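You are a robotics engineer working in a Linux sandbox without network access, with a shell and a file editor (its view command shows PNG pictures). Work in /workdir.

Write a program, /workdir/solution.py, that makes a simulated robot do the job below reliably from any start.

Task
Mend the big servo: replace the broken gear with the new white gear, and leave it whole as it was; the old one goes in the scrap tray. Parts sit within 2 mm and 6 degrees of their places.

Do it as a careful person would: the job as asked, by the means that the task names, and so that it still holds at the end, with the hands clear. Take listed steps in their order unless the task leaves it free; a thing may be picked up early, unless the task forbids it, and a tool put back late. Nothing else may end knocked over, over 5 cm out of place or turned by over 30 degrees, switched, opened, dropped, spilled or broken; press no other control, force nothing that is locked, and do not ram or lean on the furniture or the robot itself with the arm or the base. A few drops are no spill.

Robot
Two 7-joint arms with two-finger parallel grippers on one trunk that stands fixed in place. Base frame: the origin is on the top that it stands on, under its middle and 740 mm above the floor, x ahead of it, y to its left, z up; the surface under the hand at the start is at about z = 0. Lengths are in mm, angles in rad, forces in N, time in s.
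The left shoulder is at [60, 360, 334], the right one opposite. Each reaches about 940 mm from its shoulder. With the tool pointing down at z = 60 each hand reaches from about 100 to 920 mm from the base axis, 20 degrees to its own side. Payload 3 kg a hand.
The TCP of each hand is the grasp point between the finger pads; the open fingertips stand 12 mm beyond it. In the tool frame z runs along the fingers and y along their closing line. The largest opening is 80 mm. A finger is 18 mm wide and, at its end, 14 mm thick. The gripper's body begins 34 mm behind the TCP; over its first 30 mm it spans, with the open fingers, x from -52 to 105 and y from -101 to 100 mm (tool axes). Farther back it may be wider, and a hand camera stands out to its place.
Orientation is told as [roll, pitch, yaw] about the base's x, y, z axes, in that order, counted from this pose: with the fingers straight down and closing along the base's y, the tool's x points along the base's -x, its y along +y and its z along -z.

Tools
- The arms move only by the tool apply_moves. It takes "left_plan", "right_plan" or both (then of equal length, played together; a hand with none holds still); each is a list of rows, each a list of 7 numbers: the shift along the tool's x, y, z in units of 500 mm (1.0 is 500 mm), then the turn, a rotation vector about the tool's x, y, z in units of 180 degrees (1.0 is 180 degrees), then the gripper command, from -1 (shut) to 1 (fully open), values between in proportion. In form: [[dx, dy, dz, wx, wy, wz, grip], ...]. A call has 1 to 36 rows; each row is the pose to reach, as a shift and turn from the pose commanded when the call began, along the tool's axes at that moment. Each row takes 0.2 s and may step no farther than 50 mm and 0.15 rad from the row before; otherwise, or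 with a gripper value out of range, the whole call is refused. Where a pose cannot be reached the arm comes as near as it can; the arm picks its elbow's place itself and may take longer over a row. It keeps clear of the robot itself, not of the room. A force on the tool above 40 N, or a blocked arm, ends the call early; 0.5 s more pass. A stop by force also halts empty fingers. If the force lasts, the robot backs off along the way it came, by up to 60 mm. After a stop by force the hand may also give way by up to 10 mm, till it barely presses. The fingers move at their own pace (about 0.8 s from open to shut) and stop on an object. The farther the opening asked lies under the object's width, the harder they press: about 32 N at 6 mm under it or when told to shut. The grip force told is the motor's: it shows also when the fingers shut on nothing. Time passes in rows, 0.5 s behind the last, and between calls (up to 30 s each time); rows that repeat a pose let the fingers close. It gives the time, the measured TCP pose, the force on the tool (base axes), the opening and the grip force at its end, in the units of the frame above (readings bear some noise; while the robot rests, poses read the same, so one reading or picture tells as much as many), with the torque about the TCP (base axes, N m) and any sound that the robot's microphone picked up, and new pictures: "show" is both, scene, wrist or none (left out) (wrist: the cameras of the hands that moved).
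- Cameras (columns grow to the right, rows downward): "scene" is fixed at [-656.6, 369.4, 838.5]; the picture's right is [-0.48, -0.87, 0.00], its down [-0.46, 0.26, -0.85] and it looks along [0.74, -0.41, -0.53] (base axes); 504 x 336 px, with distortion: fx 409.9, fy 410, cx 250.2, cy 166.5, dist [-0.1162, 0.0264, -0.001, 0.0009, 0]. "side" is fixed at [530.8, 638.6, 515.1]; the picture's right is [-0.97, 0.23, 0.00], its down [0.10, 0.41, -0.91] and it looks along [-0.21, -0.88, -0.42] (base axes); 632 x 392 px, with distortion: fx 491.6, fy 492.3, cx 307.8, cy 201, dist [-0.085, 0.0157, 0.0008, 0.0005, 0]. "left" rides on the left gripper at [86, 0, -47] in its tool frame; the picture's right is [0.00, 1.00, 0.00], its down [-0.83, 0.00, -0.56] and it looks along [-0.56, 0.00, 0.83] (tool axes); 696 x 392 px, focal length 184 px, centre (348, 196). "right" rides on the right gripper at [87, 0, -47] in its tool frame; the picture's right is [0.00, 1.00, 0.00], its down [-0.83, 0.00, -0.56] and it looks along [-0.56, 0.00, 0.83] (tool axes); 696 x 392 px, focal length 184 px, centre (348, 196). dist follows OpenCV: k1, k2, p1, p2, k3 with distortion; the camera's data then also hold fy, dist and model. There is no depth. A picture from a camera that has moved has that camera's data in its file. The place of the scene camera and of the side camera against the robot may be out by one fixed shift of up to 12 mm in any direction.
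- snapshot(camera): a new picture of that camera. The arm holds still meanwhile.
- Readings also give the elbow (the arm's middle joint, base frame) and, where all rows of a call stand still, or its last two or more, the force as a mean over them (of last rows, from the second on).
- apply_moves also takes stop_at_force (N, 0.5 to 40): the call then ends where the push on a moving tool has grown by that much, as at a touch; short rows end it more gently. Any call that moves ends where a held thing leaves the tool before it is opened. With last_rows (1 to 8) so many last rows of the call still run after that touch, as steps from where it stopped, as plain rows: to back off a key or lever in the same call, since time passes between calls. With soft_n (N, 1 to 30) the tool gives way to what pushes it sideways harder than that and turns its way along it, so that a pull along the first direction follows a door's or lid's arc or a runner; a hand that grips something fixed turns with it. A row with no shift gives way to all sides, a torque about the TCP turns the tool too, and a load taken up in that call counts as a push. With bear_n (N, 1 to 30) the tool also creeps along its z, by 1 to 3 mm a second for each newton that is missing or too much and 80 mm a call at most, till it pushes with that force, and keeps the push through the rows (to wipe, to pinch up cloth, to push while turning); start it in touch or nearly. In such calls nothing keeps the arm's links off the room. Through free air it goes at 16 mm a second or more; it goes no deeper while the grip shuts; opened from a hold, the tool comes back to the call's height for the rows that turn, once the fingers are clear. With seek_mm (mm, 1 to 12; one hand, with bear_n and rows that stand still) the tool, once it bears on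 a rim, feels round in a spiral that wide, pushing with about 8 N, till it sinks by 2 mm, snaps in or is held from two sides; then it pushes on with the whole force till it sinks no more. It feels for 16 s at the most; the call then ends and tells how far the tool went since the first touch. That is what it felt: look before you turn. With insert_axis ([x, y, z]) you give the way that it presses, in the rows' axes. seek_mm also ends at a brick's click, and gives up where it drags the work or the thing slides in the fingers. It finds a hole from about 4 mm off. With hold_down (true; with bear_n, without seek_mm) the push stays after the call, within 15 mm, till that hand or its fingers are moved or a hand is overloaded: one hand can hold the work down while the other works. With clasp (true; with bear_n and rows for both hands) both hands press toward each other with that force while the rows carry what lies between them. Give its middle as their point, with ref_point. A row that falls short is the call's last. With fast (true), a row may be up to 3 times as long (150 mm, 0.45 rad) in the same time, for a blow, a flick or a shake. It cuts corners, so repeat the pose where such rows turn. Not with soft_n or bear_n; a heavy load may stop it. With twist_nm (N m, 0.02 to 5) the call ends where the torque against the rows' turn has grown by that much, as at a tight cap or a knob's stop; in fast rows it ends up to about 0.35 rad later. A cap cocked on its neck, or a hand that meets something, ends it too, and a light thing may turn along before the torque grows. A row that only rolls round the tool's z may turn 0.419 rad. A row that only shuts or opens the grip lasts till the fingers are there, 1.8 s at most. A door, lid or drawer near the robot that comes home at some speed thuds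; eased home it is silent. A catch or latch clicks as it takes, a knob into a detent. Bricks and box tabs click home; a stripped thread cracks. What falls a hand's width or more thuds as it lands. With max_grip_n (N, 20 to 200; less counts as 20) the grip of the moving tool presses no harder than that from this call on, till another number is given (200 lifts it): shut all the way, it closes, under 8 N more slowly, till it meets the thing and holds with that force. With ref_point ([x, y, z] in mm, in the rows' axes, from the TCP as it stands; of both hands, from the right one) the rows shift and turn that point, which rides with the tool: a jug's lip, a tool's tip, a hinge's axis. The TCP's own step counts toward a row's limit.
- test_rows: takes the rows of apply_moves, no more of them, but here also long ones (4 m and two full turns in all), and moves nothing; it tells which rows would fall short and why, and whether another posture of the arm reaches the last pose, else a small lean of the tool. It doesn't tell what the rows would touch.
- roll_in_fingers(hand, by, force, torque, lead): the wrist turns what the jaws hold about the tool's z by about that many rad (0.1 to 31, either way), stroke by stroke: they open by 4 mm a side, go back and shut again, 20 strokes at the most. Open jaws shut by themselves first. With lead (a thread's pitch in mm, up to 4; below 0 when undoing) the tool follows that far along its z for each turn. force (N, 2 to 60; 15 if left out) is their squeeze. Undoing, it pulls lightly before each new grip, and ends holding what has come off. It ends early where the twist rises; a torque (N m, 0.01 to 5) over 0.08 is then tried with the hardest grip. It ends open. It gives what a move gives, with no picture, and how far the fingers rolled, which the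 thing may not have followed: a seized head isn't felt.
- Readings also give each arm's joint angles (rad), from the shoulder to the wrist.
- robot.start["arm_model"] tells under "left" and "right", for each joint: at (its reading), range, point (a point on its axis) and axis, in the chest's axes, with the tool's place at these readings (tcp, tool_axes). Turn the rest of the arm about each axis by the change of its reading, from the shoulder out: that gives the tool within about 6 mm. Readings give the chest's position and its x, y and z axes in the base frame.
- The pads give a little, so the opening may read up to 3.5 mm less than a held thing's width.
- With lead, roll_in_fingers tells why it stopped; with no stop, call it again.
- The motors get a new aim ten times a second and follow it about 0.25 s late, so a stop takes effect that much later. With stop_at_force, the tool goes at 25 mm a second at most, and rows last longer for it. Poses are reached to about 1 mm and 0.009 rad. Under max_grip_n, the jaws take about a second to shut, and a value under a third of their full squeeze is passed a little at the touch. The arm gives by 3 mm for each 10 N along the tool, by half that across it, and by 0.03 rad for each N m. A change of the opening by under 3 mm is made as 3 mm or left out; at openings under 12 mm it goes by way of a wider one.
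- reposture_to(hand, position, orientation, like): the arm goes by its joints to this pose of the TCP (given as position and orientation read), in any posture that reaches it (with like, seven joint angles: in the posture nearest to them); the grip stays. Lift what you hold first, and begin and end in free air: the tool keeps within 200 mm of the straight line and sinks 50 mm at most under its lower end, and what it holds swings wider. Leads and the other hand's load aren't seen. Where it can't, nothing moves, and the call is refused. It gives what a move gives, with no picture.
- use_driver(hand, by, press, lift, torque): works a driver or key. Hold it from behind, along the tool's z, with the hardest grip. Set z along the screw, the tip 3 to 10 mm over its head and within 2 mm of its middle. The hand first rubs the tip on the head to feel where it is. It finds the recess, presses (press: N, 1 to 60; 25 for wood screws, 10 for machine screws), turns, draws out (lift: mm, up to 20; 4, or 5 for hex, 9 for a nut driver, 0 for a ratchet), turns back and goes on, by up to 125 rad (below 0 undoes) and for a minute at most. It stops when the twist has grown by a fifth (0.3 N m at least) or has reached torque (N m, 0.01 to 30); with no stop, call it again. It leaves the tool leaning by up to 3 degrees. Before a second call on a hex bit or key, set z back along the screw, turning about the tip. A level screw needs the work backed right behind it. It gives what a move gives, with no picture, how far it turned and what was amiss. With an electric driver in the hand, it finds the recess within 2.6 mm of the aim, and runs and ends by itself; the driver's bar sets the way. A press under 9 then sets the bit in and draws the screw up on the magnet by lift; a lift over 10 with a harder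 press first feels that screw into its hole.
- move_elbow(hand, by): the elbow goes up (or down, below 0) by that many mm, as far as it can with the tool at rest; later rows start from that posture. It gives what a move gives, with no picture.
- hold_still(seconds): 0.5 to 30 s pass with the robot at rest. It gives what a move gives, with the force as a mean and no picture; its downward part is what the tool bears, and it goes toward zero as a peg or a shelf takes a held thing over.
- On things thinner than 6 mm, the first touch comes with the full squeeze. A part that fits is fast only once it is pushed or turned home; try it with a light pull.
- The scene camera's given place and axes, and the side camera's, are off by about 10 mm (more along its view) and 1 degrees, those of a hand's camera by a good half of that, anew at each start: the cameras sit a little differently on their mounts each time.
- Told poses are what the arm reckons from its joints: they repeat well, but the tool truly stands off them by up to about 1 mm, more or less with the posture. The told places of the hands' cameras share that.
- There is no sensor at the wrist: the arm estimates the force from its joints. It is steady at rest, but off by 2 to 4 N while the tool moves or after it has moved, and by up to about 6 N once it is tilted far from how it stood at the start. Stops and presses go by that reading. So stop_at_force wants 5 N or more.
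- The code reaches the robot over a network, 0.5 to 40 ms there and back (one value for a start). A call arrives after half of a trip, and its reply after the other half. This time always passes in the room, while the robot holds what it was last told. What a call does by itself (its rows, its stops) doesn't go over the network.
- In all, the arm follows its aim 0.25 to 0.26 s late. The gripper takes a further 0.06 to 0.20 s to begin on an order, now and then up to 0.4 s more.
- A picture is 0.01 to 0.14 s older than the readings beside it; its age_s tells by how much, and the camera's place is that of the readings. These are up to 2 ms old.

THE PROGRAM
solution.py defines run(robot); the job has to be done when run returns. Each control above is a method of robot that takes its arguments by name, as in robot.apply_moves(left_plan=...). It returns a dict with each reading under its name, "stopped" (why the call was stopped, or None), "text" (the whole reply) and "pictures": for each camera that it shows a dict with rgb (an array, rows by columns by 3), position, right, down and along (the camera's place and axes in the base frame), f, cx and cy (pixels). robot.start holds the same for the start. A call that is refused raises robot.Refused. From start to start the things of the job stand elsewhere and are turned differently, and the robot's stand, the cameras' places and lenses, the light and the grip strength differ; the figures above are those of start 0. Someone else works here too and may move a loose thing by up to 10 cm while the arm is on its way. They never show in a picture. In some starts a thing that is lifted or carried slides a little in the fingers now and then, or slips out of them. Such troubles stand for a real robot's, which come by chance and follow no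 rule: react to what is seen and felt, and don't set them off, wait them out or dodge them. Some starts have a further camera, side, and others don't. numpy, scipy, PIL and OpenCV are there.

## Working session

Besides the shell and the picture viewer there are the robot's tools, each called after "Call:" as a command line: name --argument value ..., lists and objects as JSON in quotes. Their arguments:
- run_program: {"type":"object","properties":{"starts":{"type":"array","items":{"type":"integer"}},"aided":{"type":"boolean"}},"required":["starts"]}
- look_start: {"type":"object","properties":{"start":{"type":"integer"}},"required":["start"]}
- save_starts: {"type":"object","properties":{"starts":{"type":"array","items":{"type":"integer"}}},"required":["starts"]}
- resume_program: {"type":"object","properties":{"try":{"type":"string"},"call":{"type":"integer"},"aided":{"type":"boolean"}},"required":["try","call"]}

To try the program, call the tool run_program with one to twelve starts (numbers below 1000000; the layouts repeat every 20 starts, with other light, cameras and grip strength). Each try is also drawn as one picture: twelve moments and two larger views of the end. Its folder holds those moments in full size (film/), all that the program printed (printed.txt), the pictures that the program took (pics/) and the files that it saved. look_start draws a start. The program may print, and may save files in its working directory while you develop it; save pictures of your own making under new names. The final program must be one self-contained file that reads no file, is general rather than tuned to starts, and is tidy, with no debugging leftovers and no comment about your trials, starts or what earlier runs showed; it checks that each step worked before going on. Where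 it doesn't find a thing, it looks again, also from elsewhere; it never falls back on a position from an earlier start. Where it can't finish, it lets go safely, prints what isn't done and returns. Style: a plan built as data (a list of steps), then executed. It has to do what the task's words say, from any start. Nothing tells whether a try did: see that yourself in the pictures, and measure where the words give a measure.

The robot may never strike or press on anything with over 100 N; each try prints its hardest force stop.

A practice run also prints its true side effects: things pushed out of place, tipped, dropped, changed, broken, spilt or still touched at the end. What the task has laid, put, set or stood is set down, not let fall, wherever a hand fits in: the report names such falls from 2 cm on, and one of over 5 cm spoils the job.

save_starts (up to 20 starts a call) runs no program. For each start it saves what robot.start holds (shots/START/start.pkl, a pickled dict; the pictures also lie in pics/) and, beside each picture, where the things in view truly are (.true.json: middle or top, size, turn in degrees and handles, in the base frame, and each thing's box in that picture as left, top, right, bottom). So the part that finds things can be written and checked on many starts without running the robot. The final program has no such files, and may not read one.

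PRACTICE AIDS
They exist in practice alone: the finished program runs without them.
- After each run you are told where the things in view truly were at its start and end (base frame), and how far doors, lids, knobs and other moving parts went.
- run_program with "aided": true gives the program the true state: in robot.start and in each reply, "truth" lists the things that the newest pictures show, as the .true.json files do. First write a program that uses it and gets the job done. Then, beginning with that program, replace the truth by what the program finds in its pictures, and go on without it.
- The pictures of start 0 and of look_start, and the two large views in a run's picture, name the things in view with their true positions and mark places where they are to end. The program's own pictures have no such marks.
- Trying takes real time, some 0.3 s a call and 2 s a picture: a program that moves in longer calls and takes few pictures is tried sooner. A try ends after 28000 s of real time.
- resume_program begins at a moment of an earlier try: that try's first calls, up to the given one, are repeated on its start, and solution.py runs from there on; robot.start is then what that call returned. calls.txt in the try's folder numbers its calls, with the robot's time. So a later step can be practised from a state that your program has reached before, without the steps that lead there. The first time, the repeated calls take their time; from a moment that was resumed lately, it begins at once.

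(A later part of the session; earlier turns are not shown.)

```bash
cd /workdir; cat src/c_vision.py src/d_things.py
```

```text
# ---------------------------------------------------------------- seeing

COMPASS = rings(1.0, 0)[:, :2]


def balanced(rgb):
    """The picture with the colour of its largest plain area, the table, made grey."""
    pixels = rgb[::6, ::6].reshape(-1, 3).astype(float)
    pixels = pixels[pixels.sum(1) > 90]
    shares = pixels / pixels.sum(1, keepdims=True)
    cast = np.median(shares, 0)
    for spread in (0.03, 0.015):
        cast = shares[np.abs(shares - cast).max(1) < spread].mean(0)
    return np.maximum(rgb / (3 * cast), 1).astype(np.float32)


@dataclass(frozen=True)
class Tint:
    hue: float          # degrees
    spread: float
    saturation: float   # the least that counts

    def strength(self, rgb, zoom=1):
        """How strongly each pixel shows the colour; 0 where it does not."""
        smooth = cv2.GaussianBlur(rgb, (0, 0), 0.4 * zoom)
        hue, saturation, value = cv2.split(cv2.cvtColor(smooth + 1, cv2.COLOR_RGB2HSV))
        match = np.clip(2 - 2 * np.abs((hue - self.hue + 180) % 360 - 180) / self.spread, 0, 1)
        return np.where(saturation * match > self.saturation, saturation * value * match, 0).astype(np.float32)


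RED, ORANGE = Tint(-8, 22, 0.2), Tint(20, 12, 0.4)


@dataclass(frozen=True)
class Mark:
    """Round edges about a part's pin hole."""
    height: float
    radii: tuple        # below 0 where the inside is the darker side
    blur: float
    clear: float = 0.9  # how much of these edges shows in a good view


class View:
    """A picture of a hand's camera, with what is needed to relate it to the room."""

    def __init__(self, picture, hand):
        self.rgb, self.hand = balanced(picture["rgb"]), hand
        self.told_place = np.array(picture["position"], float)
        self.told_axes = np.array([picture["right"], picture["down"], picture["along"]], float).T
        self.focal, self.centre = picture["f"], np.array([picture["cx"], picture["cy"]], float)
        self.size = np.array(self.rgb.shape[1::-1])

    def camera(self):
        mount = self.hand.mount
        return self.told_place + self.told_axes @ mount[:3], self.told_axes @ turn(*mount[3:])

    def project(self, points):
        place, axes = self.camera()
        seen = (points - place) @ axes
        return self.centre + self.focal * seen[..., :2] / np.maximum(seen[..., 2:], 1e-3)

    def in_line(self, point, z):
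        """The point at height z that lies in line with the given one."""
        place = self.camera()[0]
        return point + (place - point) * (z - point[2]) / (place[2] - point[2])

    def sample(self, points):
        """The colours at a grid of points; black outside the picture."""
        pixels = self.project(points).astype(np.float32)
        return cv2.remap(self.rgb, pixels[..., 0], pixels[..., 1], cv2.INTER_LINEAR)

    def lightness(self, points, weights):
        return np.log((self.sample(points) @ weights).clip(0) + 25)

    def mark_scores(self, grid, mark, weights):
        """How well, up to about 1, the edges round each point of a level grid follow a mark."""
        pitch = grid[1, 0, 0] - grid[0, 0, 0]
        blur = mark.blur / pitch
        shown = cv2.erode((self.sample(grid).min(-1) > 0).astype(np.uint8), np.ones((2 * round(2 * blur) + 3,) * 2))
        slopes = np.array(np.gradient(cv2.GaussianBlur(self.lightness(grid, weights), (0, 0), blur), pitch))
        slopes *= shown / (np.linalg.norm(slopes, axis=0) + 0.025)
        size = math.ceil(np.abs(mark.radii).max() / pitch + 2 * blur)
        offsets = np.mgrid[-size:size + 1, -size:size + 1]
        distance = np.linalg.norm(offsets, axis=0)
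        bands = [np.sign(radius) * np.exp(-((distance - abs(radius) / pitch) / blur) ** 2) for radius in mark.radii]
        kernels = -offsets / distance.clip(1) * np.mean([band / abs(band.sum()) for band in bands], 0) / mark.clear
        return sum(cv2.filter2D(slope, -1, kernel, borderType=cv2.BORDER_CONSTANT)
                   for slope, kernel in zip(slopes, kernels))

    def find_mark(self, mark, weights, near, reach):
        """The middle of a mark within reach of a point, and its score."""
        grid = grid_round(near, reach + np.abs(mark.radii).max() + 3, 0.25)
        return peak(self.mark_scores(grid, mark, weights) * (np.linalg.norm(grid - near, axis=-1) < reach), grid)

    def outline(self, points, tint, slack):
        """How far the patch of a colour near these points extends in each direction; NaN where it is cut off."""
        expected = self.project(points)
        low = np.clip(expected.min(0) - slack, 0, self.size).astype(int)
        high = np.clip(expected.max(0) + slack, 0, self.size).astype(int)
        if (high - low).min() < 8:
            return None
        zoom = 3
        crop = cv2.resize(self.rgb[low[1]:high[1], low[0]:high[0]], None, fx=zoom, fy=zoom,
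                          interpolation=cv2.INTER_CUBIC)
        strength = tint.strength(crop, zoom)
        mask = strength > 0.45 * cv2.dilate(strength, np.ones((4 * zoom + 1,) * 2))
        mask = cv2.morphologyEx(mask.astype(np.uint8), cv2.MORPH_OPEN, np.ones((2 * zoom - 1,) * 2))
        edges = cv2.findContours(mask, cv2.RETR_EXTERNAL, cv2.CHAIN_APPROX_NONE)[0]
        area = cv2.contourArea(cv2.convexHull(expected.astype(np.float32))) * zoom ** 2
        edges = [(edge[:, 0] + 0.5) / zoom - 0.5 + low for edge in edges if cv2.contourArea(edge) > 0.3 * area]
        if not edges:
            return None
        edge = min(edges, key=lambda e: np.linalg.norm(e.mean(0) - expected.mean(0)))
        extent = edge @ COMPASS.T
        farthest = edge[extent.argmax(0)]
        whole = (farthest > low + 1).all(1) & (farthest < high - 2).all(1)
        return np.where(whole, extent.max(0), np.nan) if whole.mean() > 0.4 else None

    def misfit(self, points, outline):
        return ((self.project(points) @ COMPASS.T).max(0) - outline)[~np.isnan(outline)]


def peak(scores, grid):
    """Where on a grid the scores are highest, to a fraction of its pitch, and how high."""
    i, j = np.unravel_index(scores.argmax(), scores.shape)
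    near = np.s_[max(i - 3, 0):i + 4, max(j - 3, 0):j + 4]
    weights = np.exp(25 * (scores[near] / max(scores[i, j], 1e-6) - 1).clip(-5))
    return np.average(grid[near], (0, 1), weights), scores[i, j]


def crossing(views, points):
    """Where the lines of sight through some points meet, and by how much they miss."""
    rows, targets = [0.01 * np.eye(3)], [0.01 * points[0]]
    for view, point in zip(views, points):
        sight = point - view.camera()[0]
        rows.append(np.eye(3) - np.outer(sight, sight) / (sight @ sight))
        targets.append(rows[-1] @ point)
    point, miss, *_ = np.linalg.lstsq(np.vstack(rows), np.concatenate(targets), rcond=None)
    return point, math.sqrt(miss.sum())


def sightings(views, shape, pose, tint, slack):
    """The views that show a patch of this colour near a shape, each with its outline."""
    found = [(view, view.outline(placed(shape, pose), tint, slack)) for view in views]
    return [(view, outline) for view, outline in found if outline is not None]


def fit_pose(seen, shape, guess, free):
    """The pose in which a shape fills the sighted outlines best, and the pixels that are left over."""
    pose = guess.copy()

    def misfit(values):
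        pose[list(free)] = values[1:]
        points = placed(shape, pose)
        return np.concatenate([view.misfit(points, outline) + values[0] for view, outline in seen]
                              + [values[:1]])

    best = least_squares(misfit, np.r_[0.0, guess[list(free)]], loss="soft_l1", f_scale=0.4, x_scale="jac").x
    return pose, float(np.abs(misfit(best)).mean())


def fit_mount(hand, seen, shape, guess):
    """Set the camera's mount so that all sightings agree on one upright shape; gives its pose and the misfit."""
    pose = guess.copy()

    def misfit(values):
        hand.mount, pose[:2] = values[:6], values[6:8]
        points = placed(shape, pose)
        leash = values[:6] / [15, 15, 25, 0.015, 0.015, 0.015]
        return np.concatenate([view.misfit(points, outline) + values[8] for view, outline in seen]
                              + [leash, values[8:]])

    best = least_squares(misfit, np.r_[hand.mount, guess[:2], 0.0], loss="soft_l1", f_scale=0.4, x_scale="jac").x
    return pose, float(np.abs(misfit(best)).mean())


CELL = 2.0
TABLE = lattice(np.arange(20, 640, CELL), np.arange(-480, 440, CELL), 0).reshape(310, 460, 3)


def patches(mask, least, most):
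    """The patches of a mask over TABLE that have a fitting area, largest first, each as its points."""
    _, labels, stats, _ = cv2.connectedComponentsWithStats(mask.astype(np.uint8))
    areas = stats[:, cv2.CC_STAT_AREA] * CELL ** 2
    order = [i for i in np.argsort(-areas) if i > 0 and least < areas[i] < most]
    return [TABLE[labels == i] for i in order]


def box_round(points):
    """The level pose of the smallest rectangle round some points, its x along the longer side."""
    (x, y), (a, b), angle = cv2.minAreaRect(points[:, :2].astype(np.float32))
    return level_pose(x, y, yaw=math.radians(angle if a > b else angle + 90))


def mean_over(views, feature, z=0.0):
    """A feature of the colours at height z over TABLE, averaged over the views, less its usual value."""
    colours = [view.sample(TABLE + z * UP) for view in views]
    shown = [cv2.erode((c.sum(-1) > 0).astype(np.uint8), np.ones((3, 3))) for c in colours]
    total, count = sum(feature(c) * s for c, s in zip(colours, shown)), sum(shown)
    mean = total / np.maximum(count, 1)
    return np.where(count > 0, mean - np.median(mean[count > 0]), 0).astype(np.float32)


def find_edges(image, depth, yaws, least):
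    """The level pose at which a figure's edges step up most in an image over TABLE, or None.

    depth(x, y) tells how far a point lies inside the figure."""
    offsets = grid_round(np.zeros(3), 220, CELL)[..., :2]
    best_score, best = least, None
    for yaw in yaws:
        inside = depth(*np.moveaxis(offsets @ turn(z=yaw)[:2, :2], -1, 0))
        kernel = inside * np.exp(-(inside / 4) ** 2)
        kernel = np.where(kernel > 0, kernel / kernel.clip(min=0).sum(), -kernel / kernel.clip(max=0).sum())
        scores = cv2.filter2D(image, -1, kernel, borderType=cv2.BORDER_CONSTANT)
        point, score = peak(scores[30:-30], TABLE[30:-30])
        if score > best_score:
            best_score, best = score, level_pose(*point, yaw=yaw)
    return best


def bare_reach(views):
    """How far plain, empty table extends round each point of TABLE."""
    reaches = []
    for view in views:
        colours = view.sample(TABLE)
        light = cv2.GaussianBlur(np.log(colours + 15), (0, 0), 1.5)
        plain = (np.linalg.norm(np.gradient(light, axis=(0, 1)), axis=0).max(-1) < 0.04) \
            & (np.ptp(light, axis=-1) < 0.16) & (colours.min(-1) > 0)
        reaches.append(CELL * cv2.distanceTransform(plain.astype(np.uint8), cv2.DIST_L2, 3))
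    return np.max(reaches, 0)


def find_leaflet(views):
    """The foot of the leaning leaflet, x pointing away: a long step from the table to the paper."""
    light = mean_over(views, lambda rgb: np.log(rgb.mean(-1) + 10))
    return find_edges(light, lambda x, y: np.where(np.abs(y) < LEAFLET_WIDTH / 2, x, 0),
                      np.radians(np.arange(-40, 41, 1.0)), 0.15)


def find_mat(views):
    def greenness(rgb):
        return np.clip((rgb @ [-0.5, 1, -0.5]) / (rgb.mean(-1) + 10), -0.02, 0.1)

    return find_edges(mean_over(views, greenness, MAT_TOP),
                      lambda x, y: np.minimum(MAT_SIZE[0] / 2 - np.abs(x), MAT_SIZE[1] / 2 - np.abs(y)),
                      np.radians(np.arange(-90, 90, 1.5)), 0.03)


# ---------------------------------------------------------------- the things

PIN_TOP, SHAFT_TOP, MIDDLE_PIN = 70.5, 86.0, 19.0
LEAFLET_WIDTH, LEAFLET_HEIGHT = 420.0, 265.0
MAT_SIZE, MAT_TOP = (160.0, 150.0), 6.0
TRAY_FLOOR_SIZE, TRAY_FLOOR = (88.0, 68.0), 4.0

# Shapes, as points. The servo and its parts are reckoned from their pin holes, x toward the servo's far end.
TO_MIDDLE = np.array([17.0, 0.0, 0.0])
DISC = rings(17, 4, 10)
GEAR = np.vstack([rings(12.8, 0, 4, count=24), rings(6, 10, count=12)])
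OUTPUT_GEAR = np.vstack([rings(12.8, 0, 5, count=24), rings(9, 11, count=12), rings(4, 24, count=8)])
COVER = np.vstack([slab(64, 32, 29), slab(84, 28, 3)]) + TO_MIDDLE
CASE = np.vstack([np.vstack([slab(122, 64, 10), slab(88, 36, 28), slab(64, 32, 48)]) + TO_MIDDLE,
                  GEAR + [MIDDLE_PIN, 0, 48], lattice((0, MIDDLE_PIN), 0, PIN_TOP)])
TRAY = np.vstack([rounded(100, 80, 8, 20), rounded(92, 72, 6, 0)])
TRAY_WALL = np.vstack([frame(100, 80, 20), frame(90, 70, 12)])
MAT = np.vstack([frame(*MAT_SIZE, MAT_TOP)] + [np.vstack([rings(7, 14, count=16), 19 * UP]) + post
                                               for post in lattice((-56.5, 0, 56.5), (-50, 0, 50), 0)])
LEAFLET = np.array([[x, y, np.interp(x, (0, 130, 150, 205), (0, LEAFLET_HEIGHT + 3, LEAFLET_HEIGHT + 3, 0))]
                    for x in np.arange(0, 206, 5) for y in np.linspace(-0.52, 0.52, 32) * LEAFLET_WIDTH])
ROBOT = np.vstack([rings(70, 50, count=24)] + [rings(95, 50, count=24) + [45, y, 0] for y in (-360, 360)])

# Weights of red, green and blue that make a part stand out.
GREYNESS, WHITENESS, COOLNESS, WARMTH, REDNESS, BLUENESS = np.array(
    [[0.33, 0.34, 0.33], [0, 0.3, 0.7], [-0.5, 0.5, 1], [1, 0.3, -0.6], [1, -1.6, 0.6], [-1.5, 0, 1.5]])
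RIM, SMEARED_RIM, PIN_HOLE = Mark(3, (12.8,), 0.9), Mark(3, (13,), 0.6), Mark(10, (-1.9,), 0.5)

# Light and dark points that tell how a part is turned.
DISC_HOLES = np.vstack([rings(radius, 10, count=8) for radius in (10.5, 14)])
DISC_PATTERN = DISC_HOLES @ turn(z=math.pi / 8), DISC_HOLES
COVER_PATTERN = tuple(lattice(np.arange(10, 46, 1.5), np.outer((-1, 1), ys), 29) for ys in ((14, 15.3), (16.7, 18)))


@dataclass(frozen=True)
class Grip:
    width: float        # between the jaws
    height: float       # of the tool's point over the underside
    along: float = 0.0
    skew: float = 0.0   # from across the part


PINION, WHEEL, UPTURNED_WHEEL = Grip(10.5, 17.1), Grip(24.5, 10.0), Grip(24.5, 14.0)
COVER_GRIPS = Grip(31.4, 24, 17), Grip(31.4, 24, -3), Grip(31.4, 24, 37), Grip(63.4, 28, 17, math.pi / 2)


@dataclass(eq=False)
class Part:
    name: str
    shape: np.ndarray
    weights: np.ndarray
    marks: tuple            # the wide one first, the exact one last
    grip: Grip
    seat: float             # height of its underside on the servo
    entry: float = PIN_TOP  # height of its underside at which it meets its pin or shaft
    pin: float = 0.0        # along the servo
    snaps: bool = False
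    other_grips: tuple = () # for where the usual one has no room
    boxy: bool = False      # can only be held square to its sides
    pattern: tuple = None
    underside: tuple = None     # marks that show only when it lies upside down
    seated: bool = True
    upturned: bool = False
    home: np.ndarray = None
    pose: np.ndarray = None

    @property
    def tilted(self):
        return self.pose[[TILT_X, TILT_Y]].any()


def make_parts():
    return {part.name: part for part in (
        Part("disc", DISC, REDNESS, (Mark(7, (17,), 0.9), Mark(10, (-1.2,), 0.5)), Grip(33, 14), 79, SHAFT_TOP,
             snaps=True, pattern=DISC_PATTERN, underside=(Mark(3, (17,), 0.9), Mark(10, (-4.1, 7), 0.4))),
        Part("cover", COVER, BLUENESS, (Mark(29, (-5.4,), 0.7),), COVER_GRIPS[0], 48, SHAFT_TOP,
             snaps=True, other_grips=COVER_GRIPS[1:], boxy=True, pattern=COVER_PATTERN),
        Part("output gear", OUTPUT_GEAR, GREYNESS, (Mark(11, (6.6, -7.8, 9), 0.4, 0.6),), Grip(8.3, 25), 62),
        Part("brass gear", GEAR, WARMTH, (RIM, PIN_HOLE), PINION, 57.5, pin=MIDDLE_PIN),
        Part("broken gear", GEAR, COOLNESS, (SMEARED_RIM, PIN_HOLE), PINION, 53),
        Part("white gear", GEAR, WHITENESS, (RIM, PIN_HOLE), PINION, 53, seated=False))}


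def heading(views, part, pose):
    """The yaw at which a part's pattern shows best; of those that look alike, the one nearest to the pose's."""
    span = 180 if part.boxy else 22.5
    yaws = pose[YAW] + np.radians(np.arange(-span, span, 0.5))
    light, dark = (np.array([points @ turn(z=yaw).T for yaw in yaws]) + pose[:3] for points in part.pattern)
    contrast = sum((view.lightness(light, part.weights) - view.lightness(dark, part.weights)).mean(1) for view in views)
    return peak(contrast[:, None], yaws[:, None, None])[0][0]


def likeliest(view, part, middle, reach, ruled_out):
    """The level pose round a point, and at its height, that looks most like a part, and its score."""
    grid = grid_round(middle, reach, 0.6)
    scores = [view.mark_scores(grid + mark.height * UP, mark, part.weights) for mark in part.marks]
    scores = np.mean(scores[:1] + [cv2.dilate(score, np.ones((11, 11))) for score in scores[1:]], 0)
    top = part.marks[-1].height
    for point in ruled_out:
        scores[np.linalg.norm(grid + top * UP - view.in_line(point, middle[Z] + top), axis=-1) < 8] = 0
    point, score = peak(scores, grid)
    return score, level_pose(*point, yaw=part.pose[YAW])


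def middles_of(views, marks, weights, guess):
    """The middle of each mark, from close views; none if one of them does not show near the guess."""
    near, reach, middles = [guess[:3] + marks[0].height * UP] * len(views), 10.0, []
    for mark in marks:
        tries = [[view.find_mark(mark, weights, view.in_line(point, guess[Z] + mark.height + lift), reach)
                  for view, point in zip(views, near)] for lift in (0, 7, -7)]
        found = max(tries, key=lambda found: min(score for _, score in found))
        near, reach = [point for point, _ in found], 7.0
        middle, miss = crossing(views, near)
        if min(score for _, score in found) < 0.55 or miss > 1.5:
            return []
        middles.append(middle)
    return middles


def measure(views, part, guess):
    """The pose of a part from close views and whether it lies upside down, or None if it is not near the guess."""
    underside = middles_of(views, part.underside, part.weights, guess) if part.underside else []
    middles = underside or middles_of(views, part.marks, part.weights, guess)
    if not middles or middles[-1][Z] < part.marks[-1].height - 6:
        return None
    pose, upturned = level_pose(0, 0, yaw=guess[YAW]), bool(underside)
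    if part.grip is PINION:
        x, y, z = (middles[1] - middles[0]) / (PIN_HOLE.height - RIM.height)
        upturned = z < 0.5
        if math.hypot(x, y) > 0.17 and not upturned:
            pose[[TILT_X, TILT_Y]] = -y, x
    pose[:3] = middles[-1] - axes_of(pose)[:, 2] * part.marks[-1].height
    if part.pattern:
        pose[YAW] = heading(views, part, pose)
    return pose, upturned


def clearance(points, aim, opening, hold=None):
    """The least distance between some points and the hand, with what it holds and all that lies behind it."""
    jaw = opening / 2
    blocks = [(-9, 9, jaw, jaw + 14, FINGERTIP), (-12, 12, jaw, jaw + 28, -8),
              (-52, 52, -101, 101, -34), (0, 105, -35, 35, -34)]
    if hold is not None:
        blocks.append(hold.block)
    x, y, z = ((points - aim[0]) @ aim[1]).T
    y = np.abs(y)
    least = 1000.0
    for back, front, inner, outer, end in blocks:
        gaps = np.array([np.maximum(back - x, x - front), np.maximum(inner - y, y - outer), z - end])
        least = np.min(np.linalg.norm(gaps.clip(min=0), axis=0) + gaps.max(0).clip(max=0), initial=least)
    return least


class Hold:
    """How a part sits between the jaws; a tilted one comes level when it is set down."""

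    def __init__(self, part, grip, hand):
        self.part, self.grip = part, grip
        self.lean, self.height = math.asin(hand.aim[1][Z, X]), hand.position[Z] - part.pose[Z]
        self.makeshift = grip is not part.grip or part.upturned or abs(self.lean) > 0.1    # only to move the part
        yaw, quarter = part.pose[YAW] - yaw_of(hand.axes), math.pi / 2
        self.axes = pointing(0, self.lean).T @ turn(z=round(yaw / quarter) * quarter if part.boxy else yaw)
        self.offset = (part.pose[:3] - hand.position) @ hand.axes
        self.offset[Y] = -grip.along * self.axes[Y, X]
        x, y, _ = np.abs(part.shape @ self.axes.T + self.offset).max(0)
        self.block = -x, x, -y, y, self.offset[Z] + (6 if self.makeshift else 0)

    def aim_for(self, pose):
        axes = axes_of(pose) @ self.axes.T
        return pose[:3] - axes @ self.offset, axes

    def pose_at(self, aim):
        x, y, _ = aim[1] @ self.axes[:, 0]
        return level_pose(*aim[0] + aim[1] @ self.offset, yaw=math.atan2(y, x))
```

```bash
cd /workdir; sed -n 1,290p src/e_job.py
```

```text
# ---------------------------------------------------------------- the job

OVERVIEW_HEIGHT = LEAFLET_HEIGHT + FINGERTIP + 15
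OVERVIEWS = [(400, -130, math.pi / 2), (300, -30, 0.0), (250, 90, 0.0), (290, 200, math.pi / 2)]    # x, y, yaw
OVERVIEW_SHIFTS = [(0, 0), (-30, 35), (25, -25)]     # for looking again from elsewhere
OTHER = {"left": "right", "right": "left"}
HOVER = 35.0        # over a grip; this clears any loose part
LOW_CARRY = 135.0   # a height of the tool that lifts any part over the servo

# Looks at the disc that fix the camera's mount: turn of the wrist, and where the disc lies in the tool's axes.
MOUNT_LOOKS = [(0, (65, 0, 80)), (0, (45, 45, 35)), (1.0, (70, -30, 45)), (1.0, (0, 0, 28)), (0, (0, 0, 28)),
               (0, (45, -45, 35)), (-1.2, (0, 0, 28)), (-1.2, (70, 30, 45)), (0, (87, 0, 45))]
SWINGS = (0, 0.5, -0.5, 1.0, -1.0, 1.6, -1.6, 2.1, -2.1, 2.6, -2.6, math.pi)
FEELS = ((0, 0), (0.9, 0), (-0.9, 0), (0, 0.9), (0, -0.9), (1.9, 0), (-1.9, 0))    # round a pin, along and across
LEANS = (0.45, -0.25, 0.7)
LOOKS = ((0, 0.2), (0.45, 0.1), (0.2, -0.2), (0.45, -0.3), (0, 0.6))    # lean of the tool, slant of the line of sight


class Job:
    def __init__(self, robot):
        self.hands = {side: Hand(robot, side) for side in ("right", "left")}
        self.hand = self.hands["right"]
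        self.parts = make_parts()
        self.fixed = {"robot": ROBOT}
        self.servo = self.tray = self.mat = self.leaflet = self.bare = self.working_yaw = None
        self.hold = None
        self.shifts = itertools.cycle(OVERVIEW_SHIFTS)

    # -------- getting about

    def obstacles(self, but=None):
        held = self.hold.part if self.hold else None
        return np.vstack([*self.fixed.values(), *(placed(part.shape, part.pose) for part in self.parts.values()
                                                  if part.pose is not None and part not in (but, held))])

    def room(self, points, aim):
        return clearance(points, aim, self.hand.opening, self.hold)

    def route(self, *stops):
        """Aims from the hand by way of some stops to the last one, no higher than they have to be to clear things."""
        hand, points = self.hand, self.obstacles()
        start, goal = hand.aim, stops[-1]
        lowest = min(start[0][Z], goal[0][Z])
        stops = [(np.r_[position[:2], lowest], axes) for position, axes in (start, *stops)]
        aims = stops[:1] + [aim for leg in itertools.pairwise(stops) for aim in hand.path(*leg, 25.0)]
        needs = np.array([next((lift for lift in range(0, 300, 8) if self.room(points, raised(aim, lift)) > ROOM), 300)
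                          for aim in aims], float)
        needs = np.maximum(needs, np.maximum(np.r_[needs[1:], 0], np.r_[0, needs[:-1]]))
        needs[[0, -1]] = np.maximum(needs[[0, -1]], [start[0][Z] - lowest, goal[0][Z] - lowest])
        index = np.arange(len(aims))
        aims = [raised(aim, (needs - 25 * np.abs(index - i)).max()) for i, aim in enumerate(aims)]
        return hand.path(start, aims[0], 25.0) + aims[1:] + hand.path(aims[-1], goal, 25.0)

    def routes(self, goal):
        """The direct route, after one nearer the shoulder if that keeps a load lower; then one that turns the hand
        over the servo, where it has room."""
        direct = self.route(goal)
        if self.hold and top_of(direct) > LOW_CARRY:
            nearer = self.route(*(self.hand.drawn_in(direct[len(direct) * i // 10]) for i in (3, 7)), goal)
            if top_of(nearer) < top_of(direct) - 20:
                yield nearer
        yield direct
        if self.servo is not None:
            yield self.route(*((self.servo[:3] + [30, 30, 0], aim[1]) for aim in (self.hand.aim, goal)), goal)

    def way(self, *goals):
        """A route that the arm can follow to the first goal and on through the others, or None."""
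        hand = self.hand
        if not all(hand.comfortable(goal) for goal in goals):
            return None
        onward = [aim for leg in itertools.pairwise(goals) for aim in hand.path(*leg, 25.0)]
        leaflet = self.fixed.get("leaflet", ())
        return next((aims for aims in self.routes(goals[0]) if hand.reaches(aims + onward, leaflet)), None)

    def can_sink_to(self, aim):
        return self.way(raised(aim, HOVER), aim) is not None

    def go(self, goal):
        arrived = self.hand.travel(self.way(goal) or self.route(goal))
        self.check_hold()
        if not arrived:
            raise Setback(f"the {self.hand.side} hand was stopped on its way")

    def use(self, side):
        if self.hand.side != side:
            self.rest()
            self.hand = self.hands[side]

    def rest(self):
        self.go(self.hand.resting)

    def natural_yaw(self, part, pose):
        """The yaw at which the right hand takes a part that lies so, to put it back turned as it was."""
        return self.working_yaw + pose[YAW] - part.home[YAW]

    # -------- learning the bench

    def survey(self):
        for hand in self.hands.values():
            hand.mount = np.zeros(6)
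            hand.rise(max(0, OVERVIEW_HEIGHT - hand.aim[0][Z]))
        self.hand = self.hands["left"]
        self.use("right")
        views, shift = [], next(self.shifts)
        for x, y, yaw in OVERVIEWS:
            self.go((np.array([x, y, 0]) + [*shift, OVERVIEW_HEIGHT], pointing(yaw)))
            views.append(self.hand.look())
        self.find_servo(views)
        self.learn_mount(views)
        self.mat, self.bare = find_mat(views), bare_reach(views)
        if self.mat is None or not self.find_tray(views):
            raise Setback("the mat or the tray is not in sight")
        self.fixed["mat"] = placed(MAT, self.mat)

    def in_the_open(self, points, shadow=0.0):
        """Which points of the table are not behind the leaflet, nor in a shadow that widens behind it."""
        x, y, _ = np.moveaxis((points - self.leaflet[:3]) @ axes_of(self.leaflet), -1, 0)
        return (x < -4) | (np.abs(y) > LEAFLET_WIDTH / 2 + shadow * x)

    def place_leaflet(self, views):
        self.leaflet = find_leaflet(views)
        if self.leaflet is None:
            raise Setback("the leaflet is not in sight")
        self.fixed["leaflet"] = placed(LEAFLET, self.leaflet)

    def tinted(self, view, tint, least, most):
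        return patches((tint.strength(view.sample(TABLE)) > 0) & self.in_the_open(TABLE, 1.2), least, most)[:1]

    def find_servo(self, views):
        disc = self.parts["disc"]
        self.place_leaflet(views)
        spots = [view.in_line(patch.mean(0), disc.seat + 8) for view in views
                 for patch in self.tinted(view, RED, 900, 3500)]
        if len(spots) < 2:
            raise Setback("the servo is not in sight")
        guess = level_pose(*np.median(spots, 0)[:2], disc.seat)
        self.place_servo(views, fit_mount(self.hand, sightings(views, DISC, guess, RED, 25), DISC, guess)[0])
        self.place_leaflet(views)

    def place_servo(self, views, disc_pose):
        disc, cover = self.parts["disc"], self.parts["cover"]
        x, y = disc_pose[:2]
        self.servo = level_pose(x, y, yaw=heading(views, cover, level_pose(x, y, cover.seat)))
        self.fixed["servo"], self.working_yaw = placed(CASE, self.servo), self.hand.across(self.servo)
        for part in self.parts.values():
            part.home = level_pose(*placed(np.array([part.pin, 0, part.seat]), self.servo), self.servo[YAW])
            if part is disc:
                part.home[YAW] = heading(views, disc, part.home)
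            if part.seated:
                part.pose = part.home

    def learn_mount(self, overviews):
        hand, pose = self.hand, self.parts["disc"].pose
        seen, views, misfit = sightings(overviews, DISC, pose, RED, 25), [], math.inf
        for swing, offset in MOUNT_LOOKS:
            axes = pointing(self.working_yaw + swing)
            goal = pose[:3] + 10 * UP - axes @ offset, axes
            if self.room(self.obstacles(), goal) > ROOM and self.way(goal):
                self.go(goal)
                views.append(hand.look())
                seen += sightings(views[-1:], DISC, pose, RED, 35)
                pose, misfit = fit_mount(hand, seen, DISC, pose)
        if len(views) < 3 or len(seen) < 5 or misfit > 1:
            raise Setback("the camera does not get a clear sight of the disc")
        self.place_servo(views, pose)

    def find_tray(self, views):
        found = [patch for view in views for patch in self.tinted(view, ORANGE, 4000, 16000)]
        guess = box_round(max(found, key=len)) if found else None
        seen = sightings(views, TRAY, guess, ORANGE, 15) if found else []
        if seen:
            self.tray = min((fit_pose(seen, TRAY, guess + level_pose(0, 0, yaw=yaw), (X, Y, YAW))
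                             for yaw in (0, math.pi / 2)), key=lambda fit: fit[1])[0]
            self.fixed["tray"] = placed(TRAY_WALL, self.tray)
        return bool(seen)

    def find_new(self, name):
        part = self.parts[name]
        part.pose = level_pose(*self.mat[:2], MAT_TOP, part.home[YAW])
        self.locate(part, expected=False)

    # -------- finding parts

    def look_down(self, point, yaw, heights, shifts=(0,)):
        """Views from over a point, shifted sideways; none if the hand cannot get there."""
        points = np.vstack([self.obstacles(), ROBOT + 300 * UP])
        for (lean, slant), height, swing in itertools.product(LOOKS, heights, SWINGS):
            axes = pointing(yaw + swing, lean)
            camera = point + turn(z=yaw + swing) @ [-slant * height, 0, height]
            goals = [(camera + axes @ ([0, shift * height, 0] - CAMERA), axes) for shift in shifts]
            if all(self.room(points, goal) > ROOM for goal in goals) and self.way(*goals):
                views = []
                for goal in goals:
                    self.go(goal)
                    views.append(self.hand.look())
                return views
        return []

    def inspect(self, part, guess, swing=0.0):
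        """Look closely where a part may lie. True if it is there; its pose is then known."""
        for _ in range(2):
            top = guess[:3] + part.marks[-1].height * UP
            views = self.look_down(top, self.natural_yaw(part, guess) + swing, (95, 120, 150), (-0.22, 0.22))
            found = views and measure(views, part, guess)
            if not found:
                return False
            part.pose, part.upturned = found
            if np.linalg.norm(part.pose[:3] - guess[:3]) < 7:
                break
            guess = part.pose
        return True

    def sits(self, part):
        """Whether a part shows on its pin, turned as it was."""
        mark = part.marks[0]
        middle = part.home[:3] + mark.height * UP
        views = self.look_down(middle, self.working_yaw, (95, 120, 150))
        if not views or (part.pattern and abs(wrap(heading(views, part, part.home) - part.home[YAW])) > 0.08):
            return False
        point, score = views[0].find_mark(mark, part.weights, middle, 6)
        return score > 0.5 and np.linalg.norm(point - middle) < 2

    def search(self, part, reach, swing):
        """Look over the table further and further round where a part was last. True once it is found."""
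        last = part.pose[:3] * [1, 1, 0]
        ruled_out = [other.pose[:3] + other.marks[-1].height * UP for other in self.parts.values()
                     if other is not part and other.pose is not None]
        places = grid_round(last, reach, 70).reshape(-1, 3)
        places = places[(places == places.clip(TABLE[0, 0], TABLE[-1, -1])).all(1) & self.in_the_open(places)]
        for place in sorted(places, key=lambda place: np.linalg.norm(place - last)):
            for view in self.look_down(place, self.working_yaw + swing, (150, 180, 210)):
                areas = [(place + z * UP, 160) for z in (0, MAT_TOP + 2)]
                if np.linalg.norm(place[:2] - self.servo[:2]) < 130:
                    areas += [(self.servo[:3] + z * UP, 75) for z in range(24, 90, 8)]
                score, guess = max((likeliest(view, part, *area, ruled_out) for area in areas), key=lambda fit: fit[0])
                scrapped = part.name == "white gear" and within(guess[:3], self.tray, TRAY_FLOOR_SIZE)
                if score > 0.65 and self.in_the_open(guess[:3]) and not scrapped:
                    if self.inspect(part, guess, swing):
                        return True
                    ruled_out.append(guess[:3] + part.marks[-1].height * UP)
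        return False

    def locate(self, part, expected=True):
        """Find a loose part: back on its pin, where it was last, near that place, or anywhere from another side."""
        self.use("right")
        self.hand.set_jaws(80)
        if np.linalg.norm(part.pose[:2] - part.home[:2]) < 40 and self.sits(part):
            part.pose, part.seated = part.home, True
        elif not ((expected and self.inspect(part, part.pose)) or self.search(part, 140, 0.0)
                  or self.search(part, 770, -math.pi / 2)):
            raise Trouble(f"the {part.name} is not to be seen lying flat anywhere")

    # -------- holding

    def check_hold(self):
        if self.hold and abs(self.hand.width - self.hold.grip.width) > 2.5:
            part, under = self.hold.part, self.hold.pose_at(self.hand.aim)
            part.pose, self.hold = level_pose(*under[:2], yaw=under[YAW]), None
            raise Setback(f"the {part.name} slipped from the fingers")

    def ways_to_hold(self, part, leans):
        """Grips on a loose part, each with the tool's yaw and lean and with how unwelcome it is."""
        if part.tilted:
            level = math.atan2(part.pose[TILT_Y], part.pose[TILT_X]) + math.pi / 2
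            return [(WHEEL, level + half + skew, 0, 3 * abs(skew))
                    for half in (0, math.pi) for skew in np.arange(-2, 3) / 4]
        grips = [UPTURNED_WHEEL if part.upturned and part.grip is PINION else part.grip, *part.other_grips]
        return [(grip, self.natural_yaw(part, part.pose) + grip.skew + skew, lean,
                 0.5 * abs(skew) + 30 * abs(lean) + 4 * (grip in part.other_grips))
                for grip in grips for lean in leans
                for skew in np.radians(np.arange(-180, 180, 180 if part.boxy else 15 if lean else 7.5))]

    def choose_grip(self, part, leans):
        """The grip, aim and opening that leave the hand most room round a part; None if it cannot get at it."""
        if part.seated:
            point = placed(np.array([part.grip.along, 0, part.grip.height]), part.pose)
            return part.grip, (point, pointing(self.hand.across(self.servo))), part.grip.width + 12
        points, options = self.obstacles(but=part), []
        points = points[np.linalg.norm(points[:, :2] - part.pose[:2], axis=1) < 300]
        for grip, yaw, lean, cost in self.ways_to_hold(part, leans):
            tip = placed(np.array([grip.along, 0, 2]), part.pose)
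            tip[Z] = max(part.pose[Z] + grip.height - FINGERTIP, 2)
            axes = pointing(yaw, lean)
            aim = tip + 2.5 * abs(lean) * UP - axes @ [max(-15 * lean, -4.5), 0, FINGERTIP], axes
            higher = points[points[:, Z] > tip[Z] - 0.5]
            room, gap = max((min(clearance(higher, aim, grip.width + 2 * gap), gap), gap) for gap in (6, 4))
            if room > 0:
                options.append((cost - room, grip, aim, grip.width + 2 * gap))
        options.sort(key=lambda option: option[0])
        return next(((grip, aim, opening) for _, grip, aim, opening in options if self.can_sink_to(aim)), None)
```

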